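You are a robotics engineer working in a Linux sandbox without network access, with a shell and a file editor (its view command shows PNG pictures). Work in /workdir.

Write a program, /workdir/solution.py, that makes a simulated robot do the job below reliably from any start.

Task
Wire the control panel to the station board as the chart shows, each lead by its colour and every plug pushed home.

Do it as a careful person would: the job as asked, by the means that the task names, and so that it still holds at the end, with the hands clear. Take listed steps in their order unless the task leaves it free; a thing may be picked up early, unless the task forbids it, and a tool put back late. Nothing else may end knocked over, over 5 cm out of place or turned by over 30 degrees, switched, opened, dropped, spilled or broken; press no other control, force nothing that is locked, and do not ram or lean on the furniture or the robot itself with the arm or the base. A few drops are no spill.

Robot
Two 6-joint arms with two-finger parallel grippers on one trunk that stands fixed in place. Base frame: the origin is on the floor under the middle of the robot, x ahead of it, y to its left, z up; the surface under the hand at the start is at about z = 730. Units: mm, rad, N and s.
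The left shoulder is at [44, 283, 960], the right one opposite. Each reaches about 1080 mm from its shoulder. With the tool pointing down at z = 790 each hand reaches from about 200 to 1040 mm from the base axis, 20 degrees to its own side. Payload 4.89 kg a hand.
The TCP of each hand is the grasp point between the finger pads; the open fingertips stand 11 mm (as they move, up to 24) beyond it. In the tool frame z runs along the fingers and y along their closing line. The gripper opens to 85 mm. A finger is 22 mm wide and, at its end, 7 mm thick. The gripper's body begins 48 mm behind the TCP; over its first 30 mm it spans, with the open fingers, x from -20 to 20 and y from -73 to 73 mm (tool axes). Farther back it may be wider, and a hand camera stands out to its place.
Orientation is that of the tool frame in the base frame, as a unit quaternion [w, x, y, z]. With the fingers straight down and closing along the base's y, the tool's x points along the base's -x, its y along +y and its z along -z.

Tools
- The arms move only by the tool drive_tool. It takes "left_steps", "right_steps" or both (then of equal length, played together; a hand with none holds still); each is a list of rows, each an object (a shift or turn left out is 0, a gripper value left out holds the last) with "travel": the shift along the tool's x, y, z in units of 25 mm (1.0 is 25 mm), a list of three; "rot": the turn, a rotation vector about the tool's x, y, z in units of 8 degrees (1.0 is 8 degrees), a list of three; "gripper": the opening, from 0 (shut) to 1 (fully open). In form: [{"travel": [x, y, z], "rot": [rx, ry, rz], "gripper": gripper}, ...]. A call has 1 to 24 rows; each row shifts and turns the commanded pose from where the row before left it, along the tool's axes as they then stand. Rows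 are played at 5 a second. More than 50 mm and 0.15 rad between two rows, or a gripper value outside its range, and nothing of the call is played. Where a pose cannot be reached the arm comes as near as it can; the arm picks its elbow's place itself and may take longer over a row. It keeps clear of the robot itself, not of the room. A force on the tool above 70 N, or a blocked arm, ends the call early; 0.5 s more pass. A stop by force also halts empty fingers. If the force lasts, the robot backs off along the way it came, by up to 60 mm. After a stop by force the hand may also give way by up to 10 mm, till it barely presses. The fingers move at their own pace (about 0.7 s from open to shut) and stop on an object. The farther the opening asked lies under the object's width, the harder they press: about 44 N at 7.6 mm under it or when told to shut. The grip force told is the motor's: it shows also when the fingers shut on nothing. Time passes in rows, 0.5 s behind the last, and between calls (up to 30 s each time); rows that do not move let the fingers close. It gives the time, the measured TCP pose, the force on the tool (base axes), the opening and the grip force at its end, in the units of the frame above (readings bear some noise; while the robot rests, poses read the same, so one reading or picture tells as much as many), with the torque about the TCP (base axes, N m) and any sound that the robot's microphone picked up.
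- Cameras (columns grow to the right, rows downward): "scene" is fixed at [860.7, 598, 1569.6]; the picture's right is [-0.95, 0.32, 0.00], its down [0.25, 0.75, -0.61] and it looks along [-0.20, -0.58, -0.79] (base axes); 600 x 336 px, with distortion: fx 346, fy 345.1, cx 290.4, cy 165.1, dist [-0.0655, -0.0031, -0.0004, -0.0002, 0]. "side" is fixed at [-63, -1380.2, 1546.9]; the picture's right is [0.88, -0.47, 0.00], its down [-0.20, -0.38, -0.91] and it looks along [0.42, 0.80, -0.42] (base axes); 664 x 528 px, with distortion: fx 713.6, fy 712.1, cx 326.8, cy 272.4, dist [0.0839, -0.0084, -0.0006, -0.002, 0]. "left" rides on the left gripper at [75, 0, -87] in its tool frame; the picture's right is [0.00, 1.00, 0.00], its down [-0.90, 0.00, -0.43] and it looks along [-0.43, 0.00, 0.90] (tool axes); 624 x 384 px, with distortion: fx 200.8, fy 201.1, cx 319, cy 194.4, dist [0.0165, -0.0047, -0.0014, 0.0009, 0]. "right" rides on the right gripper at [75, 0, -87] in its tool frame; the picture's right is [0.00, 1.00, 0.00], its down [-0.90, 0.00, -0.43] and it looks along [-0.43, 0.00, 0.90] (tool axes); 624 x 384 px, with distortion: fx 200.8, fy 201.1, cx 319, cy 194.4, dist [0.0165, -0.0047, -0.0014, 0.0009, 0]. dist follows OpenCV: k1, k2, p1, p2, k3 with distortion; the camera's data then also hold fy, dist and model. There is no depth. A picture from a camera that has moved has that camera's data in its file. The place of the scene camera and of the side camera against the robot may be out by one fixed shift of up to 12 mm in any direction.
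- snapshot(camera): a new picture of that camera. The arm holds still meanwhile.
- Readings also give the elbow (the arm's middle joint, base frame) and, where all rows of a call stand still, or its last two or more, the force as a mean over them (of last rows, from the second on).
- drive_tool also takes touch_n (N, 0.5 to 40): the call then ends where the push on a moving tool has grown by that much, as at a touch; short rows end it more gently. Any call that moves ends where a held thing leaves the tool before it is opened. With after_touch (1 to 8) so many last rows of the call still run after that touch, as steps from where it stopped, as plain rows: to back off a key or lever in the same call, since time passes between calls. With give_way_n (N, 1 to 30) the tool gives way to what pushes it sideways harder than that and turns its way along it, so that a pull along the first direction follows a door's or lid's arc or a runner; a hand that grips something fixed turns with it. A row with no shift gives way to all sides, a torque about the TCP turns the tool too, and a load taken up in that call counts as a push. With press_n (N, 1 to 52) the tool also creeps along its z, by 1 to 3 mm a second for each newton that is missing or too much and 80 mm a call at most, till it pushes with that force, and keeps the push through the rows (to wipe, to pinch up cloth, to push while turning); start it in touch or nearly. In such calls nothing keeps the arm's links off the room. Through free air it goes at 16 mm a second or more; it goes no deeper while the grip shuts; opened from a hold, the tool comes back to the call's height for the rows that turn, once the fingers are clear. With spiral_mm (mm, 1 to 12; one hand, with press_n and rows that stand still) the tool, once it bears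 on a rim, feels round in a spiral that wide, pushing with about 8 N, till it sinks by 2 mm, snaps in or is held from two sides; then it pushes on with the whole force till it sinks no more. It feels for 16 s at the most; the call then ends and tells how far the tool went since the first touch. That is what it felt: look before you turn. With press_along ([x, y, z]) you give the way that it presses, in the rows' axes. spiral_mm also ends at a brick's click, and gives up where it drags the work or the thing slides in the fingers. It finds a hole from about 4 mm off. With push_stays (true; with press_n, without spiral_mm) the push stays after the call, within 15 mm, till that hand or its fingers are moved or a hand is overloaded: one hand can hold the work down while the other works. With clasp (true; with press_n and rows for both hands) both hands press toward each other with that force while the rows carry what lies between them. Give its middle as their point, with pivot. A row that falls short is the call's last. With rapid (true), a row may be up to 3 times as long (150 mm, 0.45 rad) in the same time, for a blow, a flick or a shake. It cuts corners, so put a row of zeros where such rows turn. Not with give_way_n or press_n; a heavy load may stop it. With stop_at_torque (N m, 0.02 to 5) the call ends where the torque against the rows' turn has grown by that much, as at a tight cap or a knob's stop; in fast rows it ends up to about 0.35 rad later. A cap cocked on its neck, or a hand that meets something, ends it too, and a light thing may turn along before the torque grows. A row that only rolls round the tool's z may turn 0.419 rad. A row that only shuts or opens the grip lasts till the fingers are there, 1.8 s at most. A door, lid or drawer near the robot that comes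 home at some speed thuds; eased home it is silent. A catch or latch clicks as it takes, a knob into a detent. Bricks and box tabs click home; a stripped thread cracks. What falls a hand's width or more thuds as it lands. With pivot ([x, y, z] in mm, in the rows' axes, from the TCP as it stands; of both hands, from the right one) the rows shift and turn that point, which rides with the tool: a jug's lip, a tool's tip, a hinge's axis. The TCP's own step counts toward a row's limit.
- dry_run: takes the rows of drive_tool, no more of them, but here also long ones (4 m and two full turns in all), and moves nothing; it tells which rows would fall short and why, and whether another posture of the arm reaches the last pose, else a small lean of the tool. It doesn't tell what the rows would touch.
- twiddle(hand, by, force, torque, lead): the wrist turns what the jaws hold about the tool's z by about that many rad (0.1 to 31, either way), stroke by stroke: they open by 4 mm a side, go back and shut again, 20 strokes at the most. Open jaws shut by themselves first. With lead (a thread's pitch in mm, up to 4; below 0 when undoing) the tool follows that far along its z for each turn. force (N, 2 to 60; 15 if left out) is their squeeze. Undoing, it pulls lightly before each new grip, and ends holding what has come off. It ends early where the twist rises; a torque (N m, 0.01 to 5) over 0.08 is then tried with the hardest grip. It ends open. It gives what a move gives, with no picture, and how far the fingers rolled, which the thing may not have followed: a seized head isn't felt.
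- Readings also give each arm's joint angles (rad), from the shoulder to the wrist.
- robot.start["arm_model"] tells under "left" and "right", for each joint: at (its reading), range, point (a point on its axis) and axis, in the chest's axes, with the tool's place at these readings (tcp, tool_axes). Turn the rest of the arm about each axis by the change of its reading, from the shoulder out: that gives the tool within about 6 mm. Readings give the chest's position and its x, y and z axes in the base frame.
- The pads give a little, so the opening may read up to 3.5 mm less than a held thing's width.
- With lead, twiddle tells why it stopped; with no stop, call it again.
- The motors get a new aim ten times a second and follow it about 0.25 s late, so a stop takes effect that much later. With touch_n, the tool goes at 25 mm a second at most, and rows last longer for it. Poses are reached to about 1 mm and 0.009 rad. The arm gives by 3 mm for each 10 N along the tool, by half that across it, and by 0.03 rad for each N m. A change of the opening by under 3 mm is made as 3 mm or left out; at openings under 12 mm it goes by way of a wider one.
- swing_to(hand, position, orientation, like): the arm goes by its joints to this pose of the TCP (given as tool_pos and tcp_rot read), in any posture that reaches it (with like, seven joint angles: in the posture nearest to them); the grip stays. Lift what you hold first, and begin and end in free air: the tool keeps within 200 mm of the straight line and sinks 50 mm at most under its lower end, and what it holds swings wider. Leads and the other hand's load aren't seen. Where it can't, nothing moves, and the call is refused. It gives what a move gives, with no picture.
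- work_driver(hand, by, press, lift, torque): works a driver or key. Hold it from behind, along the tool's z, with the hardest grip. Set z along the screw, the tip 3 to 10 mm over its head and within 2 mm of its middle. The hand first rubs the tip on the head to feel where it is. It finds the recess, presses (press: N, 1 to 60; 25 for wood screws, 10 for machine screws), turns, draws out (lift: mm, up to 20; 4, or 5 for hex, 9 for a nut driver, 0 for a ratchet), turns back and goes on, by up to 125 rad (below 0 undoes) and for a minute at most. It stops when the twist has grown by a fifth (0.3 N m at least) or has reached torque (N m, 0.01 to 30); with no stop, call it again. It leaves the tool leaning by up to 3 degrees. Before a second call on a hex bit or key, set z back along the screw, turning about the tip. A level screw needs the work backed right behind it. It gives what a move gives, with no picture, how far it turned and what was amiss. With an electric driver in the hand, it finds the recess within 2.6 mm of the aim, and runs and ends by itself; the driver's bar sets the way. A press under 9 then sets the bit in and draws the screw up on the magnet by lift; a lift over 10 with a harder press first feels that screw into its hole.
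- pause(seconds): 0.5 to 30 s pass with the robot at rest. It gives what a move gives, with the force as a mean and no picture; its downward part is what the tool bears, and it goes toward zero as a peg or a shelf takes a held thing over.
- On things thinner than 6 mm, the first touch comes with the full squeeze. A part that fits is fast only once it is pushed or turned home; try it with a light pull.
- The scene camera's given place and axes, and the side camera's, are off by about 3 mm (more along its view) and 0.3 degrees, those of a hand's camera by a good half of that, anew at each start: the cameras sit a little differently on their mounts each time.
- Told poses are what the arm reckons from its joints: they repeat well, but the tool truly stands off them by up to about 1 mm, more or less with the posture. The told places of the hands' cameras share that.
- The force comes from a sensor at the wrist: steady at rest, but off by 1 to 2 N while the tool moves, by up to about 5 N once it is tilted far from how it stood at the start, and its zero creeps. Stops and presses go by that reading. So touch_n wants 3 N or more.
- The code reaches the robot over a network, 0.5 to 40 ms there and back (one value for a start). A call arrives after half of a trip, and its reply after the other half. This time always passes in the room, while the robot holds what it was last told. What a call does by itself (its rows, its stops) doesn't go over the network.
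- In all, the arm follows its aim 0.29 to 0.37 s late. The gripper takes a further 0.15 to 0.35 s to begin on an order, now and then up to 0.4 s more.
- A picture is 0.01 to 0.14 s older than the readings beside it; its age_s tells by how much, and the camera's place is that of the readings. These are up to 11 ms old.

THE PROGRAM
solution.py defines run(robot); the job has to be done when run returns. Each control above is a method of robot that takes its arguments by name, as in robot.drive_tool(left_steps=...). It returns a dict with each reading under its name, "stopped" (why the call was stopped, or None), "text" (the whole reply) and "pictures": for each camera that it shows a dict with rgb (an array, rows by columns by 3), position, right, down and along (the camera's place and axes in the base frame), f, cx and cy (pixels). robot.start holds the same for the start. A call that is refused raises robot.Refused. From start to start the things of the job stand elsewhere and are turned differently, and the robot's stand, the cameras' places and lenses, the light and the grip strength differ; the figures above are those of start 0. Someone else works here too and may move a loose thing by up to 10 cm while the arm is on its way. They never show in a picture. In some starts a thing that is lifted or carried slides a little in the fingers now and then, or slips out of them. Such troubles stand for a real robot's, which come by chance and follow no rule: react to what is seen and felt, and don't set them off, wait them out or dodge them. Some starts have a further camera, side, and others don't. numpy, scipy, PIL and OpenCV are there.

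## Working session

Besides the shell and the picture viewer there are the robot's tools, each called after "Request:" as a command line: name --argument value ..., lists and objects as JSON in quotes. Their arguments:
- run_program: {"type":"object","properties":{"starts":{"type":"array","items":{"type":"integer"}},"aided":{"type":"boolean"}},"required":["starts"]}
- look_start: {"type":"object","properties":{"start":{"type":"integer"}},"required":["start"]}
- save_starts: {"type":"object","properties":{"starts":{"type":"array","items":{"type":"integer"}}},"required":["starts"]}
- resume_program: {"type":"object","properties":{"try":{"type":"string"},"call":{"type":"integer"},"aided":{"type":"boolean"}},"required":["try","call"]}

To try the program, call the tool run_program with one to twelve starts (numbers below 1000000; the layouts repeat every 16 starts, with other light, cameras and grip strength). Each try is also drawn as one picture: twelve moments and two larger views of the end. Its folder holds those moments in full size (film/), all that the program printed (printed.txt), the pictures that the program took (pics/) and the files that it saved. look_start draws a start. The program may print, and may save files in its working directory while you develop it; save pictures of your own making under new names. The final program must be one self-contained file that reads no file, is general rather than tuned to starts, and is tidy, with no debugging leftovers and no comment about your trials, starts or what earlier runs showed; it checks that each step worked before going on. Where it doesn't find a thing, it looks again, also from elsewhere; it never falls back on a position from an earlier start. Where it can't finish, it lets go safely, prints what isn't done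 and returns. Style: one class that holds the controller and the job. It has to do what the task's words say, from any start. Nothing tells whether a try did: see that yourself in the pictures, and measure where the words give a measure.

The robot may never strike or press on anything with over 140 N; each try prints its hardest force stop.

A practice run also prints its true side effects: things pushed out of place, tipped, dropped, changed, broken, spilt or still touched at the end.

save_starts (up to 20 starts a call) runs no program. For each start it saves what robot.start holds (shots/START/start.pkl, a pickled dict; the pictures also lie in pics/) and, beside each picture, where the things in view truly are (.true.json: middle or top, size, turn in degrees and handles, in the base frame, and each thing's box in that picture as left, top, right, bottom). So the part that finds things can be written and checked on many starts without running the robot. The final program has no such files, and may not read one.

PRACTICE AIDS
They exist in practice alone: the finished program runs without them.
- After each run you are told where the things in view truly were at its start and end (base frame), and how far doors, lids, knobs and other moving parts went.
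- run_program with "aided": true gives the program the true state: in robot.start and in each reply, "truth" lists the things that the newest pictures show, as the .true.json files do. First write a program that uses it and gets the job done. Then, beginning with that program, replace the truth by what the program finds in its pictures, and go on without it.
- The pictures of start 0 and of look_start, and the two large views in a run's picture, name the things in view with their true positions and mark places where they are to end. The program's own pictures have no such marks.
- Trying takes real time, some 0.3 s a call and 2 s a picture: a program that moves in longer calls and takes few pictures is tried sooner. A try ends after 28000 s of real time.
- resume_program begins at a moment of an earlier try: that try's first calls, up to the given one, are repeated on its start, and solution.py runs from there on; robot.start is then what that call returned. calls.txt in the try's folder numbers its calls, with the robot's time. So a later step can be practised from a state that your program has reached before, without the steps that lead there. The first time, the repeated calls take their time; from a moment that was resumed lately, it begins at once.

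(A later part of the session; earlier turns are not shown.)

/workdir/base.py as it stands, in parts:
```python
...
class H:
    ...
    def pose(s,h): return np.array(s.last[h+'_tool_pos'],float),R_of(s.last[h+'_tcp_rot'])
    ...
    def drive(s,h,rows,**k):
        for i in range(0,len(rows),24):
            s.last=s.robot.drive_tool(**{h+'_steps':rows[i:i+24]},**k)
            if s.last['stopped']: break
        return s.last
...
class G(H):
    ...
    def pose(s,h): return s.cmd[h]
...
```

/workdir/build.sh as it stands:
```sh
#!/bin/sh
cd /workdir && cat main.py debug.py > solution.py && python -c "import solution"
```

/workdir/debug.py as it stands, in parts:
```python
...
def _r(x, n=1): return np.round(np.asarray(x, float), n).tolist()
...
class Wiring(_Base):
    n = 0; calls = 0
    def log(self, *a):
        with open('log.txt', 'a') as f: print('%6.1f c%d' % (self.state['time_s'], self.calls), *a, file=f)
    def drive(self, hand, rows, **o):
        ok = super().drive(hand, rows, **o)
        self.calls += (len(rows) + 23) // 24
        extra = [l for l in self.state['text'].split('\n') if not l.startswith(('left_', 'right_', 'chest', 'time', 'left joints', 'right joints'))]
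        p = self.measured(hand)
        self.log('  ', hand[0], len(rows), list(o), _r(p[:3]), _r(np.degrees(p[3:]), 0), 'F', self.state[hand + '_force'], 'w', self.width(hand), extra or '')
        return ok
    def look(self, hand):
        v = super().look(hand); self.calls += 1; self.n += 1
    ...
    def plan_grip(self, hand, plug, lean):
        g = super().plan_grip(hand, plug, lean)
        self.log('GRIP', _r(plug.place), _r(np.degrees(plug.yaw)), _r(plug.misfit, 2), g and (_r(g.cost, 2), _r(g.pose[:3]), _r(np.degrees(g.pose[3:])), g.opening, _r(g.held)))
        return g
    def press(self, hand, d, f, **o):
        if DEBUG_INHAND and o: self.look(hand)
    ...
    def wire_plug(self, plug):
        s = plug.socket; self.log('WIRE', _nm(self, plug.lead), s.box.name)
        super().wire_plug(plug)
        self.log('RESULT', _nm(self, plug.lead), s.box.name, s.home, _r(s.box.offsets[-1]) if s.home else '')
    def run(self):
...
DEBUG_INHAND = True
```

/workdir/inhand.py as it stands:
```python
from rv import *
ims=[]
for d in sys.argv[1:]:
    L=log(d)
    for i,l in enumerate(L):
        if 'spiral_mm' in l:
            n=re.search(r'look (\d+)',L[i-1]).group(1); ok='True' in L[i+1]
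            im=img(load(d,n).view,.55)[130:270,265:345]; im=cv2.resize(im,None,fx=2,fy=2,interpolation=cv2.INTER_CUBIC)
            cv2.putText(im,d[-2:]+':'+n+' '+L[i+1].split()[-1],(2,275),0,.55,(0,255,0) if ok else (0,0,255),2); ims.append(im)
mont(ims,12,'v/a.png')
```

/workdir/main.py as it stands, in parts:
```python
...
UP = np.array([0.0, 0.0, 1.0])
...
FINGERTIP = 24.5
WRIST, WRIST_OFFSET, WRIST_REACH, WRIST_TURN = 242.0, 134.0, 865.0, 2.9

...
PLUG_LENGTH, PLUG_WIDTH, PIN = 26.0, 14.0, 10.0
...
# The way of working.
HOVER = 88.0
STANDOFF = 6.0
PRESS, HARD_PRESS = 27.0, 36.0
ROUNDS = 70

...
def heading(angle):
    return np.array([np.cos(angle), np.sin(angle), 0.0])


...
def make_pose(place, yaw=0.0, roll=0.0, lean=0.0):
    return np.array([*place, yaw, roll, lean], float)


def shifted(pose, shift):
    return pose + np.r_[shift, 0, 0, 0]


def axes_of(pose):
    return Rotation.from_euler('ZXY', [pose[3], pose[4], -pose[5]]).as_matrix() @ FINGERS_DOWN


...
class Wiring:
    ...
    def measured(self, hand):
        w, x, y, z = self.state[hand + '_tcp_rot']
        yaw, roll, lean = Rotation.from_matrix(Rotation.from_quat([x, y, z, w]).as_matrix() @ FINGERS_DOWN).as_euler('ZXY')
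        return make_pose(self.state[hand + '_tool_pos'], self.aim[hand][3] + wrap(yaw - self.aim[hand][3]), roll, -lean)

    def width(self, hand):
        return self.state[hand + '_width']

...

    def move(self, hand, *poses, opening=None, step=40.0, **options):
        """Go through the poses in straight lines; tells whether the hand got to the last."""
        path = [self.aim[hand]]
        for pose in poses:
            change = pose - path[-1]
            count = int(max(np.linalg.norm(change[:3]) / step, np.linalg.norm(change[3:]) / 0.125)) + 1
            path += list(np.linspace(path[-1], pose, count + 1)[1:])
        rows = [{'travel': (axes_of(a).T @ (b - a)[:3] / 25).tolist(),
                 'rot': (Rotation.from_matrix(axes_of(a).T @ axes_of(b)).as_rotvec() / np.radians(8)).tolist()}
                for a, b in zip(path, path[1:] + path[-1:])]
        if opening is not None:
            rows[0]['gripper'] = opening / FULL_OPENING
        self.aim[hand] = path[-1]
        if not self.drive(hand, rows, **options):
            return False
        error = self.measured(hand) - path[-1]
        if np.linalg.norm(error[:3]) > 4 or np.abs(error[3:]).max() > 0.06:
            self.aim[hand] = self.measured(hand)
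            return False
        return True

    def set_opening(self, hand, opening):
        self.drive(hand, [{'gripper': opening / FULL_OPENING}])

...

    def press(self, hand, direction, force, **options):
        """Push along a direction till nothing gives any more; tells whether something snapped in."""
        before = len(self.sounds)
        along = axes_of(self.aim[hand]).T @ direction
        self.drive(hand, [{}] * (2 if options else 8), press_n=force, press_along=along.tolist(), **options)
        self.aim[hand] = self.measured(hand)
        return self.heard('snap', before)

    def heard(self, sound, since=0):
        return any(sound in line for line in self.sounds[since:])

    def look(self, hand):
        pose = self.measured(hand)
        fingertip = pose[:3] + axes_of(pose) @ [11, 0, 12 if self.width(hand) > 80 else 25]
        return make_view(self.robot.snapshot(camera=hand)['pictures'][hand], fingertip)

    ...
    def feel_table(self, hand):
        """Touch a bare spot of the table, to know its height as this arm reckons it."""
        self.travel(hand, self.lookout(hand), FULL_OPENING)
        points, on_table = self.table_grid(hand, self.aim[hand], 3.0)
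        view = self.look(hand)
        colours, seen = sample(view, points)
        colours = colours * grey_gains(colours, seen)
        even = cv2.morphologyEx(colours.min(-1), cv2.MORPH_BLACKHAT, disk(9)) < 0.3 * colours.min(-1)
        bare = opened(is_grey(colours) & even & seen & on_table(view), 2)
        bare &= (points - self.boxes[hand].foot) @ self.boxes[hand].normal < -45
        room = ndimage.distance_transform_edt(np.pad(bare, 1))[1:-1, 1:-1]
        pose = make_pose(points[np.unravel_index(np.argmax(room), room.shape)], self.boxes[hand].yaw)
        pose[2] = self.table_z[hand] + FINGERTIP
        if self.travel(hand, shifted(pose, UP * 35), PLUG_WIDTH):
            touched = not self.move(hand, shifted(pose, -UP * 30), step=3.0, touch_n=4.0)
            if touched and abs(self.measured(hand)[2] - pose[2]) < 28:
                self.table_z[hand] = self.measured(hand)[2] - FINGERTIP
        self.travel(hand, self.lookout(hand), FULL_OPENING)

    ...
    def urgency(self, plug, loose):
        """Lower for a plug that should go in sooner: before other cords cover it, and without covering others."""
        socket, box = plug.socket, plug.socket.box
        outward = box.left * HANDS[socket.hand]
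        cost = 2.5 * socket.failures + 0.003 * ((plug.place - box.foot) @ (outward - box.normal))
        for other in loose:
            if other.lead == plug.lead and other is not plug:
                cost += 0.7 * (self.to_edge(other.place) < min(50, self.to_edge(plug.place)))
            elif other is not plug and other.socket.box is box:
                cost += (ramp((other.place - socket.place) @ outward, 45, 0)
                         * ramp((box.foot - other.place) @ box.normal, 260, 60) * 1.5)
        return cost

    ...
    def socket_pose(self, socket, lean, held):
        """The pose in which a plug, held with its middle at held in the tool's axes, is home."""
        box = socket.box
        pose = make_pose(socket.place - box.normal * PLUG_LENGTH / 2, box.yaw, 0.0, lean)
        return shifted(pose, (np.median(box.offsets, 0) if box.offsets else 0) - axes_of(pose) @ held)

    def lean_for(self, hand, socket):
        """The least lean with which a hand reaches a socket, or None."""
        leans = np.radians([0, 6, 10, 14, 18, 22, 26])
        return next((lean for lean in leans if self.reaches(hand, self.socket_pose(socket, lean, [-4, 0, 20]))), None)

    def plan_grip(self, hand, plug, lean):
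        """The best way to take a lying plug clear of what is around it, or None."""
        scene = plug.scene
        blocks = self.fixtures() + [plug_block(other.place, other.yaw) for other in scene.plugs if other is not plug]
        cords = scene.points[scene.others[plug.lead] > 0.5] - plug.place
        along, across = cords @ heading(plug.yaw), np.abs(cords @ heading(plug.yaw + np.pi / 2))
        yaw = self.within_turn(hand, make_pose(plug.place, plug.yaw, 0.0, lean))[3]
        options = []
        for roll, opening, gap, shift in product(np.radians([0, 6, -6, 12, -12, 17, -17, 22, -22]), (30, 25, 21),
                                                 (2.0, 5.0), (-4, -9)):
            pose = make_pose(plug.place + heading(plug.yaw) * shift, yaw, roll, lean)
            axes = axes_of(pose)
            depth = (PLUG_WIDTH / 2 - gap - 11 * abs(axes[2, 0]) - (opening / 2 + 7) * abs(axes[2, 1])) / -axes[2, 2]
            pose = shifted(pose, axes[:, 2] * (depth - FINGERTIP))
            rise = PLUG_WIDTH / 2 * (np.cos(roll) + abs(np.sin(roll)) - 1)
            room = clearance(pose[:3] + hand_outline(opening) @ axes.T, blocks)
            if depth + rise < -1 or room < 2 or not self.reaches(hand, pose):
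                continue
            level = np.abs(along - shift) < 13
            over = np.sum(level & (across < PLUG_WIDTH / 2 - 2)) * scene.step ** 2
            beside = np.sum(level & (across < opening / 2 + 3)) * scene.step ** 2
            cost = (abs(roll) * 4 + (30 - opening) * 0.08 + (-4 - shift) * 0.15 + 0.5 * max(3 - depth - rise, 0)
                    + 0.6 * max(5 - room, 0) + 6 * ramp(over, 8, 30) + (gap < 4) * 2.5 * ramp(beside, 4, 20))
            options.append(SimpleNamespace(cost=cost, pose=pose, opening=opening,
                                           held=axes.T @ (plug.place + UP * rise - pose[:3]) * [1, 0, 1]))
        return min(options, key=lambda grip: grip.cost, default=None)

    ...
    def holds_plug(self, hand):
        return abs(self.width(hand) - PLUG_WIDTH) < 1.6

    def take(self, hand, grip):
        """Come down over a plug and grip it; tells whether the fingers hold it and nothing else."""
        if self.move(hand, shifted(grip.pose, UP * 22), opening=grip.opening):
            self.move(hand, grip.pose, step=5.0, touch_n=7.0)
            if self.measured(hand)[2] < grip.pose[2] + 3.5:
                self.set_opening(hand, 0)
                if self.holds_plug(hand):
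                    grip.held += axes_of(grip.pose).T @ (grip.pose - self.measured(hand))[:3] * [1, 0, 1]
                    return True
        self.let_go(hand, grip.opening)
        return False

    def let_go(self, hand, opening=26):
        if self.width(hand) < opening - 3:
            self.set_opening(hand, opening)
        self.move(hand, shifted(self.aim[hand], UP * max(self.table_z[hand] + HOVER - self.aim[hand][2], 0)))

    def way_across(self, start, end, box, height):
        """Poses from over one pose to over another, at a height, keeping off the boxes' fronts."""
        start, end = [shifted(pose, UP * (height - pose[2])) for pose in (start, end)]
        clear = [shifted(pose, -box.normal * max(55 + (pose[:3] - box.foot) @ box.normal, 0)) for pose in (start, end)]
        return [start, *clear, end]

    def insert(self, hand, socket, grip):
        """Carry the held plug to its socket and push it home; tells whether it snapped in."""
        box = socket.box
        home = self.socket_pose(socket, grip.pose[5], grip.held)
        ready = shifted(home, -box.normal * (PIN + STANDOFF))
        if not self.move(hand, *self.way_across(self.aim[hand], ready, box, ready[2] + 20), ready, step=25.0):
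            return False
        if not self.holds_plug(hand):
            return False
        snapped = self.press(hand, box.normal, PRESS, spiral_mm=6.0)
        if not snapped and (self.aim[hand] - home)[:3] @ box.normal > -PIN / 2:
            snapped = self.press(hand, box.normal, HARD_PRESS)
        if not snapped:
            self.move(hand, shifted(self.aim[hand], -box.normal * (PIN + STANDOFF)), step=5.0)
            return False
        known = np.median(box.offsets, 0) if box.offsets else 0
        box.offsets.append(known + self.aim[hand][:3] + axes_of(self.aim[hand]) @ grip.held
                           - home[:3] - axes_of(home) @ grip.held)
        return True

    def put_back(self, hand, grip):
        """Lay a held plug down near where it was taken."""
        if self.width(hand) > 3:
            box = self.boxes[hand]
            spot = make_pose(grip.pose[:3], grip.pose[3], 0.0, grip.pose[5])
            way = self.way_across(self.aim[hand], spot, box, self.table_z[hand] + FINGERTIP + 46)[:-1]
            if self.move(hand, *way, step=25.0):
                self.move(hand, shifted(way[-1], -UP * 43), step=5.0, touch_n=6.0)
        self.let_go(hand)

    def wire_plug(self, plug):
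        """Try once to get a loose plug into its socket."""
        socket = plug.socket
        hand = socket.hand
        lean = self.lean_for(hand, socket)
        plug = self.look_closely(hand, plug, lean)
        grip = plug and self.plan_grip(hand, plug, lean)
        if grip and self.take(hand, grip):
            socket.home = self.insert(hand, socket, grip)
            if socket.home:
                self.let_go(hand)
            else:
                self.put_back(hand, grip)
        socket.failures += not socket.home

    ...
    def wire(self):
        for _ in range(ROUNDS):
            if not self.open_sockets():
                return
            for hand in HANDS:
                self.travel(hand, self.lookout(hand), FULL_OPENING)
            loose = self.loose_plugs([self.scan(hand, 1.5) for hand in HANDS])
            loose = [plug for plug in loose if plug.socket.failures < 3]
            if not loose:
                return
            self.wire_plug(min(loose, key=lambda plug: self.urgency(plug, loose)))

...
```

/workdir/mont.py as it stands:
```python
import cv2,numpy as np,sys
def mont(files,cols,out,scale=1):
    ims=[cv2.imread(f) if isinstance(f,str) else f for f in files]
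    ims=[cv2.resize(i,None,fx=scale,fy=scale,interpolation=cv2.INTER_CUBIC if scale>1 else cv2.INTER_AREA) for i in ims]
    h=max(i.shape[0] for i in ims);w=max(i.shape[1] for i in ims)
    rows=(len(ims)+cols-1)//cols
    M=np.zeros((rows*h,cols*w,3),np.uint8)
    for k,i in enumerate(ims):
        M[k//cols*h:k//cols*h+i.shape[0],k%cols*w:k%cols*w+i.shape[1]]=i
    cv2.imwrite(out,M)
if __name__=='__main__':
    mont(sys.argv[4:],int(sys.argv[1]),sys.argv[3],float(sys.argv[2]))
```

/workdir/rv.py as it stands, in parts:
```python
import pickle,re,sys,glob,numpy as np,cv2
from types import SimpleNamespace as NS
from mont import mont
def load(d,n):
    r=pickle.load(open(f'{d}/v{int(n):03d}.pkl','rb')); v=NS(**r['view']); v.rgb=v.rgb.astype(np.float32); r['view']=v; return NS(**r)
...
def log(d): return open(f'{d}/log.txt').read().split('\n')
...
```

View /workdir/v/a.png

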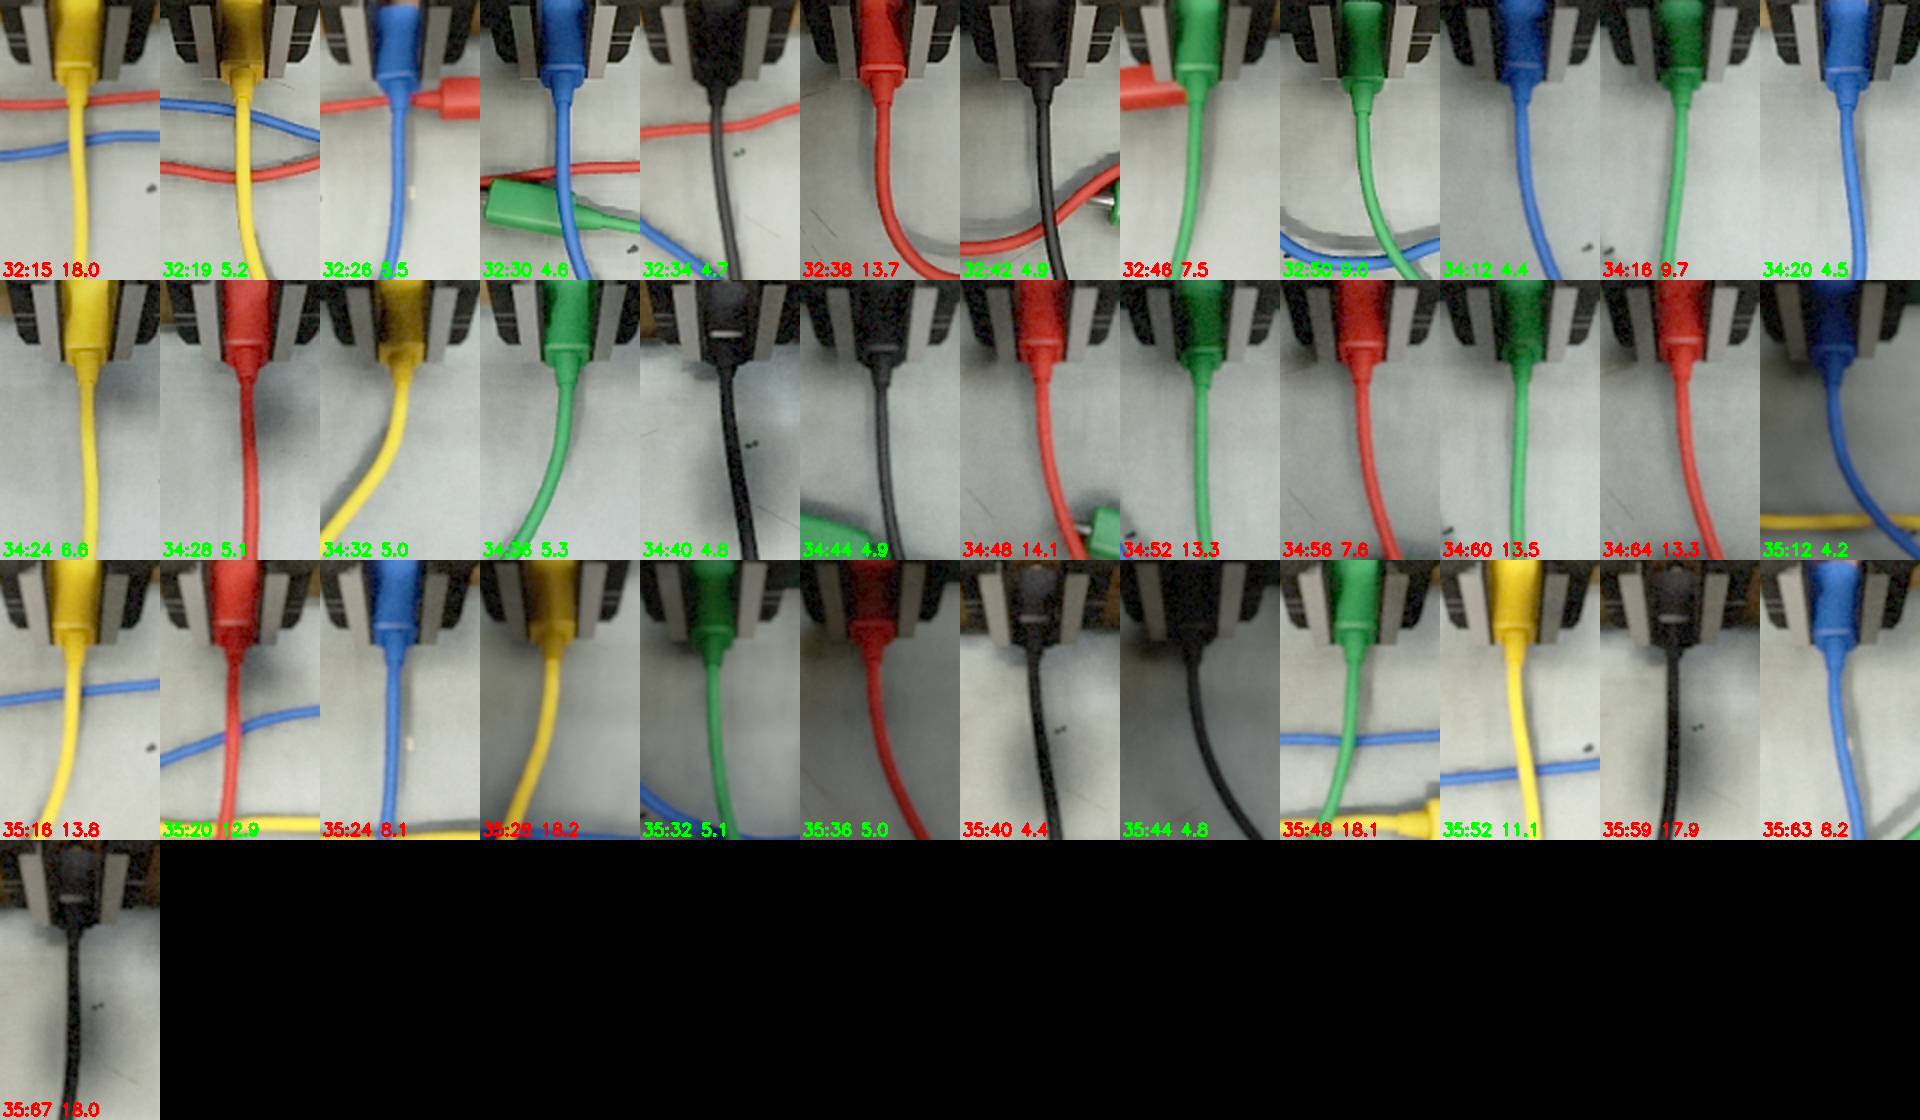

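```bash
cd /workdir && sed -n '163,168p' runs/009_start34/calls.txt | cut -c1-150; grep -h "spiral_mm" runs/009_start3[245]/log.txt | sed -E "s/.*spiral_mm'\] //; s/w 1[34]\.[0-9] //; s/the left tool went since the first touch://; s/the right tool went since the first touch://; s/stopped in row 2 \((left|right) hand\)://; s/; the commanded.*//" | cut -c1-150 | cut -d']' -f2- | head -40
cat > t7.py <<'EOF'
def run(robot):
    h=G(robot); hand='left'
    for i in range(22):
        r=h.drive(hand,[{'travel':[-(6 if i==0 else 1.5)/25,0,0]},{},{}])
        p,R=H.pose(h,hand)
        print(i,p,round(np.degrees(np.arcsin(R[0,2])),1),r[hand+'_force'],r[hand+'_wrist_torque'][1],r[hand+'_width'],[l for l in r['text'].split('\n') if l.startswith(('heard','stopped'))])
        if r[hand+'_force'][0]<-48: break
EOF
cat base.py t7.py > solution.py
```

```text
163 291.6 s drive_tool
164 296.4 s drive_tool
165 296.4 s snapshot
166 310.5 s drive_tool
167 312.7 s drive_tool
168 314.4 s drive_tool
 [-0.0, 1.0, -3.0] F [-11.3, -5.2, 3.4] [' [3.6, -0.8, 0.8]']
 [-0.0, 1.0, -3.0] F [-2.1, 0.6, -0.8] [' [6.7, -0.1, 0.6]', 'heard: snap', ' it sank and bears again, or is held from two sides
 [-0.0, 0.0, -9.0] F [-2.4, 0.8, 0.4] [' [10.3, 0.0, 2.3]', 'heard: snap', ' it sank and bears again, or is held from two sides
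 [-0.0, 0.0, -3.0] F [-1.5, -0.1, -0.5] [' [7.7, 0.1, 0.7]', 'heard: snap', ' it sank and bears again, or is held from two sides
 [0.0, -0.0, -4.0] F [-1.5, 0.8, 0.0] [' [7.9, 0.0, 1.1]', 'heard: snap', ' it sank and bears again, or is held from two sides
 [1.0, -0.0, -9.0] F [-1.3, -0.3, -0.8] [' [8.9, -0.2, 1.9]', ' it sank and bears again, or is held from two sides
 [-0.0, -0.0, -4.0] F [-2.0, -1.0, -0.7] [' [7.1, 0.3, 1.0]', 'heard: snap', ' it sank and bears again, or is held from two sides
 [0.0, -1.0, -9.0] F [-1.4, -0.1, 0.0] [' [6.4, 0.1, 2.2]', ' it sank and bears again, or is held from two sides
 [-0.0, 0.0, -7.0] F [-2.7, -1.7, -1.6] [' [12.2, 0.2, -2.6]', 'heard: snap', ' it sank and bears again, or is held from two side
 [-0.0, 1.0, -4.0] F [-1.2, 0.2, 0.3] [' [10.0, 0.7, 1.7]', 'heard: snap', ' it sank and bears again, or is held from two sides
 [0.0, 0.0, -6.0] F [-2.4, 0.9, 2.5] [' [5.3, -0.2, 2.9]', ' it sank and bears again, or is held from two sides
 [-0.0, 1.0, -5.0] F [-2.6, 0.5, 1.6] [' [10.6, 1.7, 1.3]', 'heard: snap', ' it sank and bears again, or is held from two sides
 [0.0, -1.0, -3.0] F [-1.6, -0.2, 1.7] [' [12.2, -0.7, 0.1]', 'heard: snap', ' it sank and bears again, or is held from two sides
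 [-0.0, -1.0, 5.0] F [-2.8, -0.8, 1.6] [' [8.7, 0.5, 1.9]', 'heard: snap', ' it sank and bears again, or is held from two sides
 [-0.0, -0.0, -4.0] F [-2.1, 0.2, 1.8] [' [8.3, 0.1, 1.5]', 'heard: snap', ' it sank and bears again, or is held from two sides
 [-0.0, -1.0, -4.0] F [-3.3, 0.2, 1.6] [' [7.4, 0.3, 1.3]', 'heard: snap', ' it sank and bears again, or is held from two sides
 [-0.0, -1.0, 12.0] F [-2.9, 0.0, -0.8] [' [9.3, 0.4, 2.7]', 'heard: snap', ' it sank and bears again, or is held from two sides
 [-0.0, -0.0, -4.0] F [-5.7, 0.2, 1.9] [' [7.3, 0.1, 1.3]', 'heard: snap', ' it sank and bears again, or is held from two sides
 [1.0, -1.0, -8.0] F [-2.0, 0.0, 2.3] [' [6.1, 0.1, 3.3]', ' it sank and bears again, or is held from two sides
 [-1.0, 1.0, -9.0] F [-1.9, -0.3, 0.8] [' [7.0, 0.1, 2.9]', ' it sank and bears again, or is held from two sides
 [0.0, -1.0, -8.0] F [-1.4, 0.3, 0.0] [' [6.1, 0.3, 3.0]', ' it sank and bears again, or is held from two sides
 [1.0, 0.0, -8.0] F [-1.2, -0.2, 0.0] [' [6.0, -0.5, 3.2]', ' it sank and bears again, or is held from two sides
 [1.0, -1.0, -9.0] F [-2.1, -0.7, -0.2] [' [6.0, -0.1, 3.5]', ' it sank and bears again, or is held from two sides
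 [0.0, -1.0, -4.0] F [-2.2, -0.5, 2.1] [' [9.4, -0.1, 1.1]', 'heard: snap', ' it sank and bears again, or is held from two sides
 [1.0, -2.0, -8.0] F [-2.9, 0.2, -0.1] [' [5.9, 0.2, 3.2]', ' it sank and bears again, or is held from two sides
 [-1.0, -3.0, 1.0] F [-2.3, 0.1, 1.8] [' [8.4, 0.7, 1.7]', 'heard: snap', ' it sank and bears again, or is held from two sides
 [-1.0, -1.0, -8.0] F [-2.3, -0.8, 0.0] [' [6.0, 0.6, 2.7]', ' it sank and bears again, or is held from two sides
 [-1.0, 1.0, -2.0] F [-9.2, 3.2, -1.5] [' [3.1, 0.3, 0.5]']
 [-0.0, 0.0, -5.0] F [-0.6, -0.3, -0.8] [' [8.1, 0.0, 1.0]', 'heard: snap', ' it sank and bears again, or is held from two sides
 [0.0, -1.0, -4.0] F [-1.1, 0.8, 0.8] [' [7.8, 0.2, 1.2]', 'heard: snap', ' it sank and bears again, or is held from two sides
 [-1.0, -1.0, 11.0] F [-2.3, -0.1, 2.1] [' [8.2, 0.3, 1.9]', ' it sank and bears again, or is held from two sides
 [0.0, -0.0, -4.0] F [-1.8, 0.1, 2.9] [' [7.4, 0.2, 1.3]', 'heard: snap', ' it sank and bears again, or is held from two sides
 [0.0, -3.0, -0.0] F [-8.5, 4.3, 1.0] [' [2.3, 0.7, -0.1]']
 [1.0, -2.0, -7.0] F [-2.1, 0.7, -0.1] [' [9.2, 0.2, 2.1]', 'heard: snap', ' it sank and bears again, or is held from two sides
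 [1.0, -1.0, 17.0] F [-6.8, 15.2, -2.1] [' [2.6, -0.7, 0.5]']
 [-1.0, -1.0, -9.0] F [-1.8, -0.4, -0.2] [' [7.2, 0.6, 2.5]', ' it sank and bears again, or is held from two sides
 [-1.0, 2.0, 17.0] F [-12.7, -14.1, 3.1] [' [3.0, -0.4, 0.7]']
```

Request:
resume_program --try "009_start34" --call 164

```text
start 34: the program ran to its end; ended at 319 s after 18 calls; force stops 0; side effects: st red lead a is still touched; picture: runs/010_start34/film.png
truly, at the start (base frame, mm): red lead middle [689.0, 172.0, 733.0]; red plug middle [672.0, 473.0, 737.0], turned -166.0 degrees; red plug middle [703.0, -128.0, 737.0], turned -17.0 degrees; black lead middle [622.0, 46.0, 733.0]; black plug middle [617.0, 347.0, 737.0], turned -35.0 degrees; black plug middle [625.0, -255.0, 737.0], turned -127.0 degrees; blue lead middle [805.0, 122.0, 733.0]; blue plug middle [806.0, 424.0, 737.0], turned -132.0 degrees; blue plug middle [802.0, -179.0, 737.0], turned -92.0 degrees; green lead middle [687.0, 103.0, 734.0]; green plug middle [757.0, 391.0, 737.0], turned 78.0 degrees; green plug middle [674.0, -197.0, 737.0], turned 97.0 degrees; yellow lead middle [738.0, 144.0, 733.0]; yellow plug middle [736.0, 445.0, 737.0], turned 84.0 degrees; yellow plug middle [737.0, -158.0, 737.0], turned 93.0 degrees
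truly, at the end (base frame, mm): red lead middle [712.0, 203.0, 742.0]; red plug middle [842.0, 394.0, 760.0], turned 89.0 degrees; red plug middle [842.0, 30.0, 760.0], turned 85.0 degrees; black lead middle [695.0, 211.0, 743.0]; black plug middle [842.0, 347.0, 760.0], turned -152.0 degrees; black plug middle [842.0, 85.0, 761.0], turned 37.0 degrees; blue lead middle [721.0, 93.0, 741.0]; blue plug middle [842.0, 300.0, 760.0], turned 82.0 degrees; blue plug middle [842.0, -80.0, 760.0], turned 77.0 degrees; green lead middle [720.0, 84.0, 740.0]; green plug middle [761.0, 365.0, 737.0], turned 120.0 degrees; green plug middle [842.0, -135.0, 760.0], turned 52.0 degrees; yellow lead middle [709.0, 81.0, 741.0]; yellow plug middle [842.0, 206.0, 761.0], turned -178.0 degrees; yellow plug middle [842.0, -25.0, 760.0], turned 91.0 degrees
0 [828.3 393.4 778.2] 0.3 [-0.2, 0.3, -0.1] -0.03 14.0 []
1 [829.1 393.5 777.9] 0.2 [-1.9, 1.0, -1.5] 0.02 14.0 []
2 [829.7 393.6 777.8] 0.1 [-4.4, 1.2, -1.3] 0.03 14.0 []
3 [830.9 393.5 777.7] 0.1 [-7.4, 1.0, 0.7] 0.01 14.0 []
4 [831.6 393.4 777.8] -0.1 [-10.4, 1.6, 1.4] 0.02 14.0 []
5 [832.2 393.6 777.9] -0.1 [-12.4, 1.5, 0.8] 0.03 14.0 []
6 [833.1 393.4 777.9] -0.3 [-16.1, 1.8, 1.2] 0.14 14.0 []
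7 [833.7 393.5 777.9] -0.5 [-19.4, 2.0, 2.1] 0.17 14.0 []
8 [834.3 393.6 778.2] -0.6 [-21.8, 2.4, 2.9] 0.21 14.0 []
9 [837.1 393.3 778.1] -0.5 [-16.9, 2.8, 2.6] 0.15 14.0 ['heard: snap']
10 [838.1 393.6 778. ] -0.5 [-16.6, 1.9, 2.4] 0.24 14.0 []
11 [838.4 393.6 778. ] -0.5 [-24.0, 2.3, 3.8] 0.09 14.0 []
12 [838.4 393.6 778. ] -0.6 [-28.3, 2.8, 5.0] 0.24 14.0 []
13 [838.5 393.7 778. ] -0.7 [-31.9, 1.0, 5.1] 0.22 14.0 []
14 [838.9 393.6 777.8] -1.1 [-36.6, 1.5, 6.3] 0.38 14.0 []
15 [839.  393.6 777.7] -1.4 [-38.7, 2.0, 5.2] 0.45 14.0 []
16 [839.3 393.5 777.7] -1.8 [-45.9, 2.0, 6.0] 0.64 14.0 []
17 [839.5 393.5 777.6] -2.2 [-48.3, 2.4, 6.3] 0.78 14.0 []
```

```bash
cd /workdir
cat > seg.py <<'EOF'
import sys,re
from rv import log
d=sys.argv[1]
for rng in sys.argv[2:]:
    a,b=map(float,rng.split('-'))
    for l in log(d):
        if l and a<=float(l[:7])<=b:
            l=re.sub(r"; the commanded pose is now the measured one|stopped in row | \((left|right) hand\)|np.float64",'',l).replace(', ',',').replace('-0.0','0').replace('.0,',',').replace('.0]',']')
            print(' '.join(l.split())[:230])
    print()
EOF
python seg.py runs/009_start32 48-58 134-145 356-361; python seg.py runs/009_start35 420-430; grep -h "70\b" runs/009_start32/log.txt | grep -i "force" | cut -c1-330
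```

```text
48.9 c30 r 15 [] [728.4,-209.9,818.3] [-93,0,0] F [-0.1,0.3,0] w 30.4
48.9 c31 look 11 right
48.9 c31 GRIP [728.7,-202.9,736.8] -95.2 0.0 (2.6,[721.9,-198.2,760.3],[-95.2,17,0],21,[-4,0,23])
51.1 c32 r 4 [] [721.5,-198.6,782.5] [-95,17,0] F [-0.8,0.1,0.3] w 21.3
52.9 c33 r 6 ['touch_n'] [722,-198.3,761.1] [-95,17,0] F [-0.7,0.2,0.2] w 21.3
54.2 c34 r 1 [] [722,-198.3,761] [-95,17,0] F [-0.4,0.2,0.2] w 14.3
55.6 c35 r 20 [] [700.3,-181.7,803.2] [-83,15,0] F [-0.5,0.2,0.2] w 0.0 ['5: the held thing left the tool']
56.9 c36 r 1 [] [700.3,-181.7,803.3] [-83,15,0] F [-0.7,0.3,0.2] w 26.0
57.9 c37 r 2 [] [700.9,-181.6,818] [-83,15,0] F [-0.5,0.6,0] w 26.0
57.9 c37 RESULT red board False

135.0 c71 l 13 [] [672.5,214.9,817.9] [83,0,0] F [-0.1,-0.2,-1] w 29.9
135.0 c72 look 22 left
135.0 c72 GRIP [669.9,209,737] 84.5 0.0 (0.5,[669.5,205,759.5],[84.5,0,0],30,[-4,0,22.5])
137.0 c73 l 2 [] [670.3,204.4,781.3] [84,0,0] F [0.5,0.4,-0.3] w 29.9
138.8 c74 l 6 ['touch_n'] [670.3,204.3,759.7] [84,0,0] F [0.3,0.1,-0.4] w 29.6
140.2 c75 l 1 [] [670.3,204.3,759.7] [84,0,0] F [0.4,0.2,-0.2] w 14.0
141.8 c76 l 18 [] [674.5,198.1,803.3] [74,0,0] F [-0.3,0.1,-1.1] w 0.0 ['5: the held thing left the tool']
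143.2 c77 l 1 [] [674.5,198.1,803.2] [74,0,0] F [-0.4,0.3,-1.3] w 26.0
144.2 c78 l 2 [] [674.6,198.2,818.1] [74,0,0] F [0.1,0,-1.5] w 26.0
144.2 c78 RESULT green panel False

356.6 c196 r 12 [] [726.5,-227.1,817.8] [-74,0,0] F [-0.4,0.1,0.5] w 30.4
356.6 c197 look 56 right
356.6 c197 GRIP [726.9,-223.4,736.8] -75.6 0.02 (2.58,[718.7,-221.3,760.9],[-75.6,17,0],25,[-4,0,23.6])
358.7 c198 r 4 [] [718.4,-222.1,784.5] [-76,17,0] F [-0.8,-1.2,4.2] w 25.5
360.0 c199 r 6 ['touch_n'] [718.2,-222.4,781.1] [-76,17,0] F [-0.7,-0.1,3.3] w 25.2 ["4: the force on the tool changed by as much as was asked; the commanded pose now lies on the row's line,as far along as the tool got"]
361.0 c200 r 2 [] [718,-221.7,815.5] [-76,17,0] F [-0.2,0,0.3] w 25.5
361.0 c200 RESULT red board False

420.4 c196 r 13 [] [754.7,-196.5,818.5] [-80,0,0] F [-0.7,-0.3,0.7] w 30.4
420.4 c197 look 55 right
420.4 c197 GRIP [754.2,-189.2,736.8] -80.6 0.01 (0.06,[753.6,-185.3,756.3],[-80.6,0,0],30,[-4,0,19.5])
422.2 c198 r 3 [] [754.1,-185,778.6] [-80,0,0] F [-0.2,0.1,0.7] w 30.4
424.1 c199 r 6 ['touch_n'] [754.1,-185,756.7] [-80,0,0] F [-1.1,0.3,1.3] w 30.4
425.6 c200 r 1 [] [754.1,-185,756.8] [-80,0,0] F [-1.3,0.7,0.9] w 14.0
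427.3 c201 r 18 [] [751.8,-153.2,801.9] [-64,0,0] F [0.2,-0.5,0.4] w 0.0 ['6: the held thing left the tool']
428.6 c202 r 1 [] [751.7,-153,801.8] [-64,0,0] F [-0.3,-0.1,-0.1] w 26.0
429.8 c203 r 2 [] [751.7,-153,817.8] [-64,0,0] F [-0.3,-0.1,-0.1] w 26.0
429.8 c203 RESULT blue board False

 394.8 c228    l 3 [] [756.6, 293.2, 814.0] [-0.0, 0.0, 4.0] F [-2.4, 0.1, 3.4] w 27.6 ['stops so far: 1, the hardest at 70 N', 'stopped in row 3 (left hand): the force on the tool passed its limit at 70 N (the readings are from after the stop); the commanded pose is now the measured one']
```

```bash
cd /workdir && python - <<'EOF'
s=open('main.py').read()
def rep(a,b,new):
    global s
    i=s.index(a); j=s.index(b,i); s=s[:i]+new+s[j:]
def sub(a,b):
    global s
    assert a in s,a
    s=s.replace(a,b)
sub("PRESS, HARD_PRESS = 27.0, 36.0\n","POKE, POKE_PITCH, POKES = 5.5, 2.3, 20\nSEATING_FORCE, MOST_FORCE = 18.0, 44.0\n")
sub("865.0, 2.9","876.0, 2.9")
rep("    def press(self","    def heard(",'''    def feel(self, hand, shift, force, step=5.0):
        """Move straight till the hand meets that force; tells whether it met something."""
        start = self.aim[hand]
        if self.move(hand, shifted(start, shift), step=step, touch_n=force):
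            return False
        self.aim[hand] = shifted(start, shift * ((self.measured(hand) - start)[:3] @ shift) / (shift @ shift))
        return True

    def force(self, hand):
        return np.array(self.state[hand + '_force'])

''')
rep("            touched = not self.move","                self.table_z[hand] = self",'''            if self.feel(hand, -UP * 65, 4.0, step=3.0) and abs(self.measured(hand)[2] - pose[2]) < 28:
''')
sub("leans = np.radians([0, 6, 10, 14, 18, 22, 26])","leans = np.radians(np.arange(0, 28, 3))")
sub("            pose = make_pose(plug.place + heading(plug.yaw) * shift, yaw, roll, lean)\n","            pose = make_pose(plug.place + heading(plug.yaw) * (shift + 10 * lean), yaw, roll, lean)\n")
rep("    def take(self","    def let_go",'''    def take(self, hand, grip):
        """Come down over a plug, grip it and lift it; tells whether the fingers hold it and nothing else."""
        drop = UP * (self.aim[hand][2] - grip.pose[2])
        if self.move(hand, shifted(grip.pose, drop), opening=grip.opening):
            self.feel(hand, -drop, 8.0)
            if self.measured(hand)[2] < grip.pose[2] + 3.5:
                self.set_opening(hand, 0)
                grip.held += axes_of(grip.pose).T @ (grip.pose - self.measured(hand))[:3] * [1, 0, 1]
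                if self.holds_plug(hand) and not self.feel(hand, UP * CARRY, 12.0):
                    return self.holds_plug(hand)
        return False

''')
sub("HOVER = 88.0\n","HOVER, CARRY = 88.0, 44.0\n")
rep("    def insert(self","    def put_back",'''    def insert(self, hand, socket, grip):
        """Carry the held plug to its socket and push it home; tells whether it snapped in."""
        box = socket.box
        home = self.socket_pose(socket, grip.pose[5], grip.held)
        ready = shifted(home, -box.normal * (PIN + STANDOFF))
        if not self.move(hand, *self.way_across(self.aim[hand], ready, box, ready[2] + 20), ready, step=25.0):
            return False
        since, resting = len(self.sounds), self.force(hand)
        if self.holds_plug(hand) and self.find_hole(hand, box, resting) and self.push_home(hand, box, resting, since):
            known = np.median(box.offsets, 0) if box.offsets else 0
            box.offsets.append(known + (self.measured(hand) - home)[:3])
            return True
        self.move(hand, shifted(self.aim[hand], box.normal * ((ready - self.aim[hand])[:3] @ box.normal - 6)), step=4.0)
        return False

    def find_hole(self, hand, box, resting):
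        """Touch the box with the pin, and poke around that spot till the pin sinks in."""
        for _ in range(3):
            if not self.feel(hand, box.normal * (STANDOFF + PIN), 4.0, step=0.7) or not self.holds_plug(hand):
                return False
            contact = self.aim[hand]
            if not self.move(hand, shifted(contact, box.normal * POKE), step=2.0, firm=True):
                return False
            if (resting - self.force(hand)) @ box.normal > 4 or self.heard('snap', len(self.sounds) - 1, fresh=True):
                break
        spots = [POKE_PITCH * (box.left * column * 0.87 + UP * (row + column % 2 / 2))
                 for column, row in product(range(-3, 4), range(-4, 4))]
        spots.sort(key=lambda spot: np.hypot(spot @ box.left * (1.7 if box.offsets else 1.05), spot[2]))

        def sunk():
            return (self.measured(hand) - contact)[:3] @ box.normal

        def poke(spot):
            clear = [shifted(self.aim[hand], -box.normal * (POKE + 4)), shifted(contact, spot - box.normal * 4)]
            return (self.move(hand, *clear, step=10.0)
                    and self.move(hand, shifted(contact, spot + box.normal * POKE), step=2.5, firm=True))

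        depths = [sunk()]
        for spot in spots[1:POKES]:
            if max(depths) > min(*depths, 0.4) + 1.2:
                break
            if not poke(spot):
                return False
            depths.append(sunk())
        deepest = int(np.argmax(depths))
        return max(depths) > min(*depths, 0.4) + 1.2 and (deepest == len(depths) - 1 or poke(spots[deepest]))

    def push_home(self, hand, box, resting, since):
        """Push straight on, step by step, till the plug has snapped in and sits firm; then ease off."""
        for _ in range(8):
            push = (resting - self.force(hand)) @ box.normal
            if push > (SEATING_FORCE if self.heard('snap', since) else MOST_FORCE):
                break
            yielded = (self.measured(hand) - self.aim[hand])[:3]
            sideways = yielded - box.normal * (yielded @ box.normal)
            if not self.move(hand, shifted(self.aim[hand], box.normal * 2.5 + sideways * 0.7), step=1.5, firm=True):
                break
        self.move(hand, make_pose(self.measured(hand)[:3], *self.aim[hand][3:]), firm=True)
        return self.heard('snap', since)

''')
sub("""or self.heard('snap', len(self.sounds) - 1, fresh=True):""","""or self.heard('snap', since):""")
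sub("self.find_hole(hand, box, resting)","self.find_hole(hand, box, resting, since)")
sub("def find_hole(self, hand, box, resting):","def find_hole(self, hand, box, resting, since):")
sub('''    def move(self, hand, *poses, opening=None, step=40.0, **options):
        """Go through the poses in straight lines; tells whether the hand got to the last."""''','''    def move(self, hand, *poses, opening=None, step=40.0, firm=False, **options):
        """Go through the poses in straight lines; tells whether the hand got to the last.

        A firm move pushes on something, so the arm may give and stay short of its aim.
        """''')
sub("        if np.linalg.norm(error[:3]) > 4 or np.abs(error[3:]).max() > 0.06:","        if not firm and (np.linalg.norm(error[:3]) > 4 or np.abs(error[3:]).max() > 0.06):")
sub("                self.move(hand, shifted(way[-1], -UP * 43), step=5.0, touch_n=6.0)","                self.feel(hand, -UP * CARRY, 6.0)")
sub("self.table_z[hand] + FINGERTIP + 46)[:-1]","self.table_z[hand] + FINGERTIP + CARRY + 3)[:-1]")
rep("        if grip and self.take(hand, grip):","        socket.failures +=",'''        if grip and self.take(hand, grip):
            socket.home = self.insert(hand, socket, grip)
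            if not socket.home:
                self.put_back(hand, grip)
        self.let_go(hand)
''')
sub("                self.feel(hand, -UP * CARRY, 6.0)\n        self.let_go(hand)\n","                self.feel(hand, -UP * CARRY, 6.0)\n")
sub("cost = 2.5 * socket.failures +","cost = 2.0 * max(socket.failures - 1, 0) +")
sub("plug.socket.failures < 3","plug.socket.failures < 4")
open('main.py','w').write(s)
s=open('debug.py').read()
rep("    def press(self","    def wire_plug",'''    def find_hole(self, hand, box, resting, since):
        if DEBUG_INHAND: self.look(hand)
        c = self.calls; r = super().find_hole(hand, box, resting, since)
        self.log('HOLE', r, 'pokes', (self.calls - c) // 2); self.stat += ' p%d%s' % ((self.calls - c) // 2, '' if r else 'X')
        return r
    def push_home(self, hand, box, resting, since):
        self.peak = -self.force(hand)[0]; self.since = since; r = super().push_home(hand, box, resting, since)
        self.log('PUSH', r); self.stat += ' f%d%s' % (self.peak, '' if r else 'X')
        return r
    def take(self, hand, grip):
        r = super().take(hand, grip)
        if not r: self.stat += ' takeX(w%.0f)' % self.width(hand)
        return r
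''')
sub("        p = self.measured(hand)\n","        p = self.measured(hand)\n        if not self.heard('snap', self.since): self.peak = max(self.peak, -self.force(hand)[0])\n        if 'left the tool' in self.state['text']: self.stat += ' SLIP'\n")
sub("n = 0; calls = 0","n = 0; calls = 0; stat = ''; peak = 0; since = 0")
sub("        super().wire_plug(plug)\n","        self.stat = ''\n        super().wire_plug(plug)\n")
sub("s.home, _r(s.box.offsets[-1]) if s.home else '')","s.home, self.stat, _r(s.box.offsets[-1]) if s.home else '')")
sub("        return g\n","        self.stat += ' nogrip' if g is None else ' c%.1f' % g.cost\n        return g\n")
open('debug.py','w').write(s)
EOF
cat > summ.py <<'EOF'
import sys,re
from rv import log
for d in sys.argv[1:]:
    o=[]
    for l in log(d):
        m=re.match(r'\s*([\d.]+) c\d+ RESULT (\w+) (\w+) (\w+) *([^\[]*)(\[.*)?',l)
        if m: o.append('%s%s%s %s'%('' if m[4]=='True' else '@%d!'%float(m[1]),m[2][:3],m[3][0].upper(),m[5].strip().replace('c0.0 ','').replace('p1 ','')))
        m=re.match(r'\s*([\d.]+) c\d+ NOTE (.*)',l)
        if m: o.append('@%d<%s>'%(float(m[1]),m[2]))
    print(d.split('start')[1],'|'.join(o))
EOF
./build.sh
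```

```text
(no output)
```

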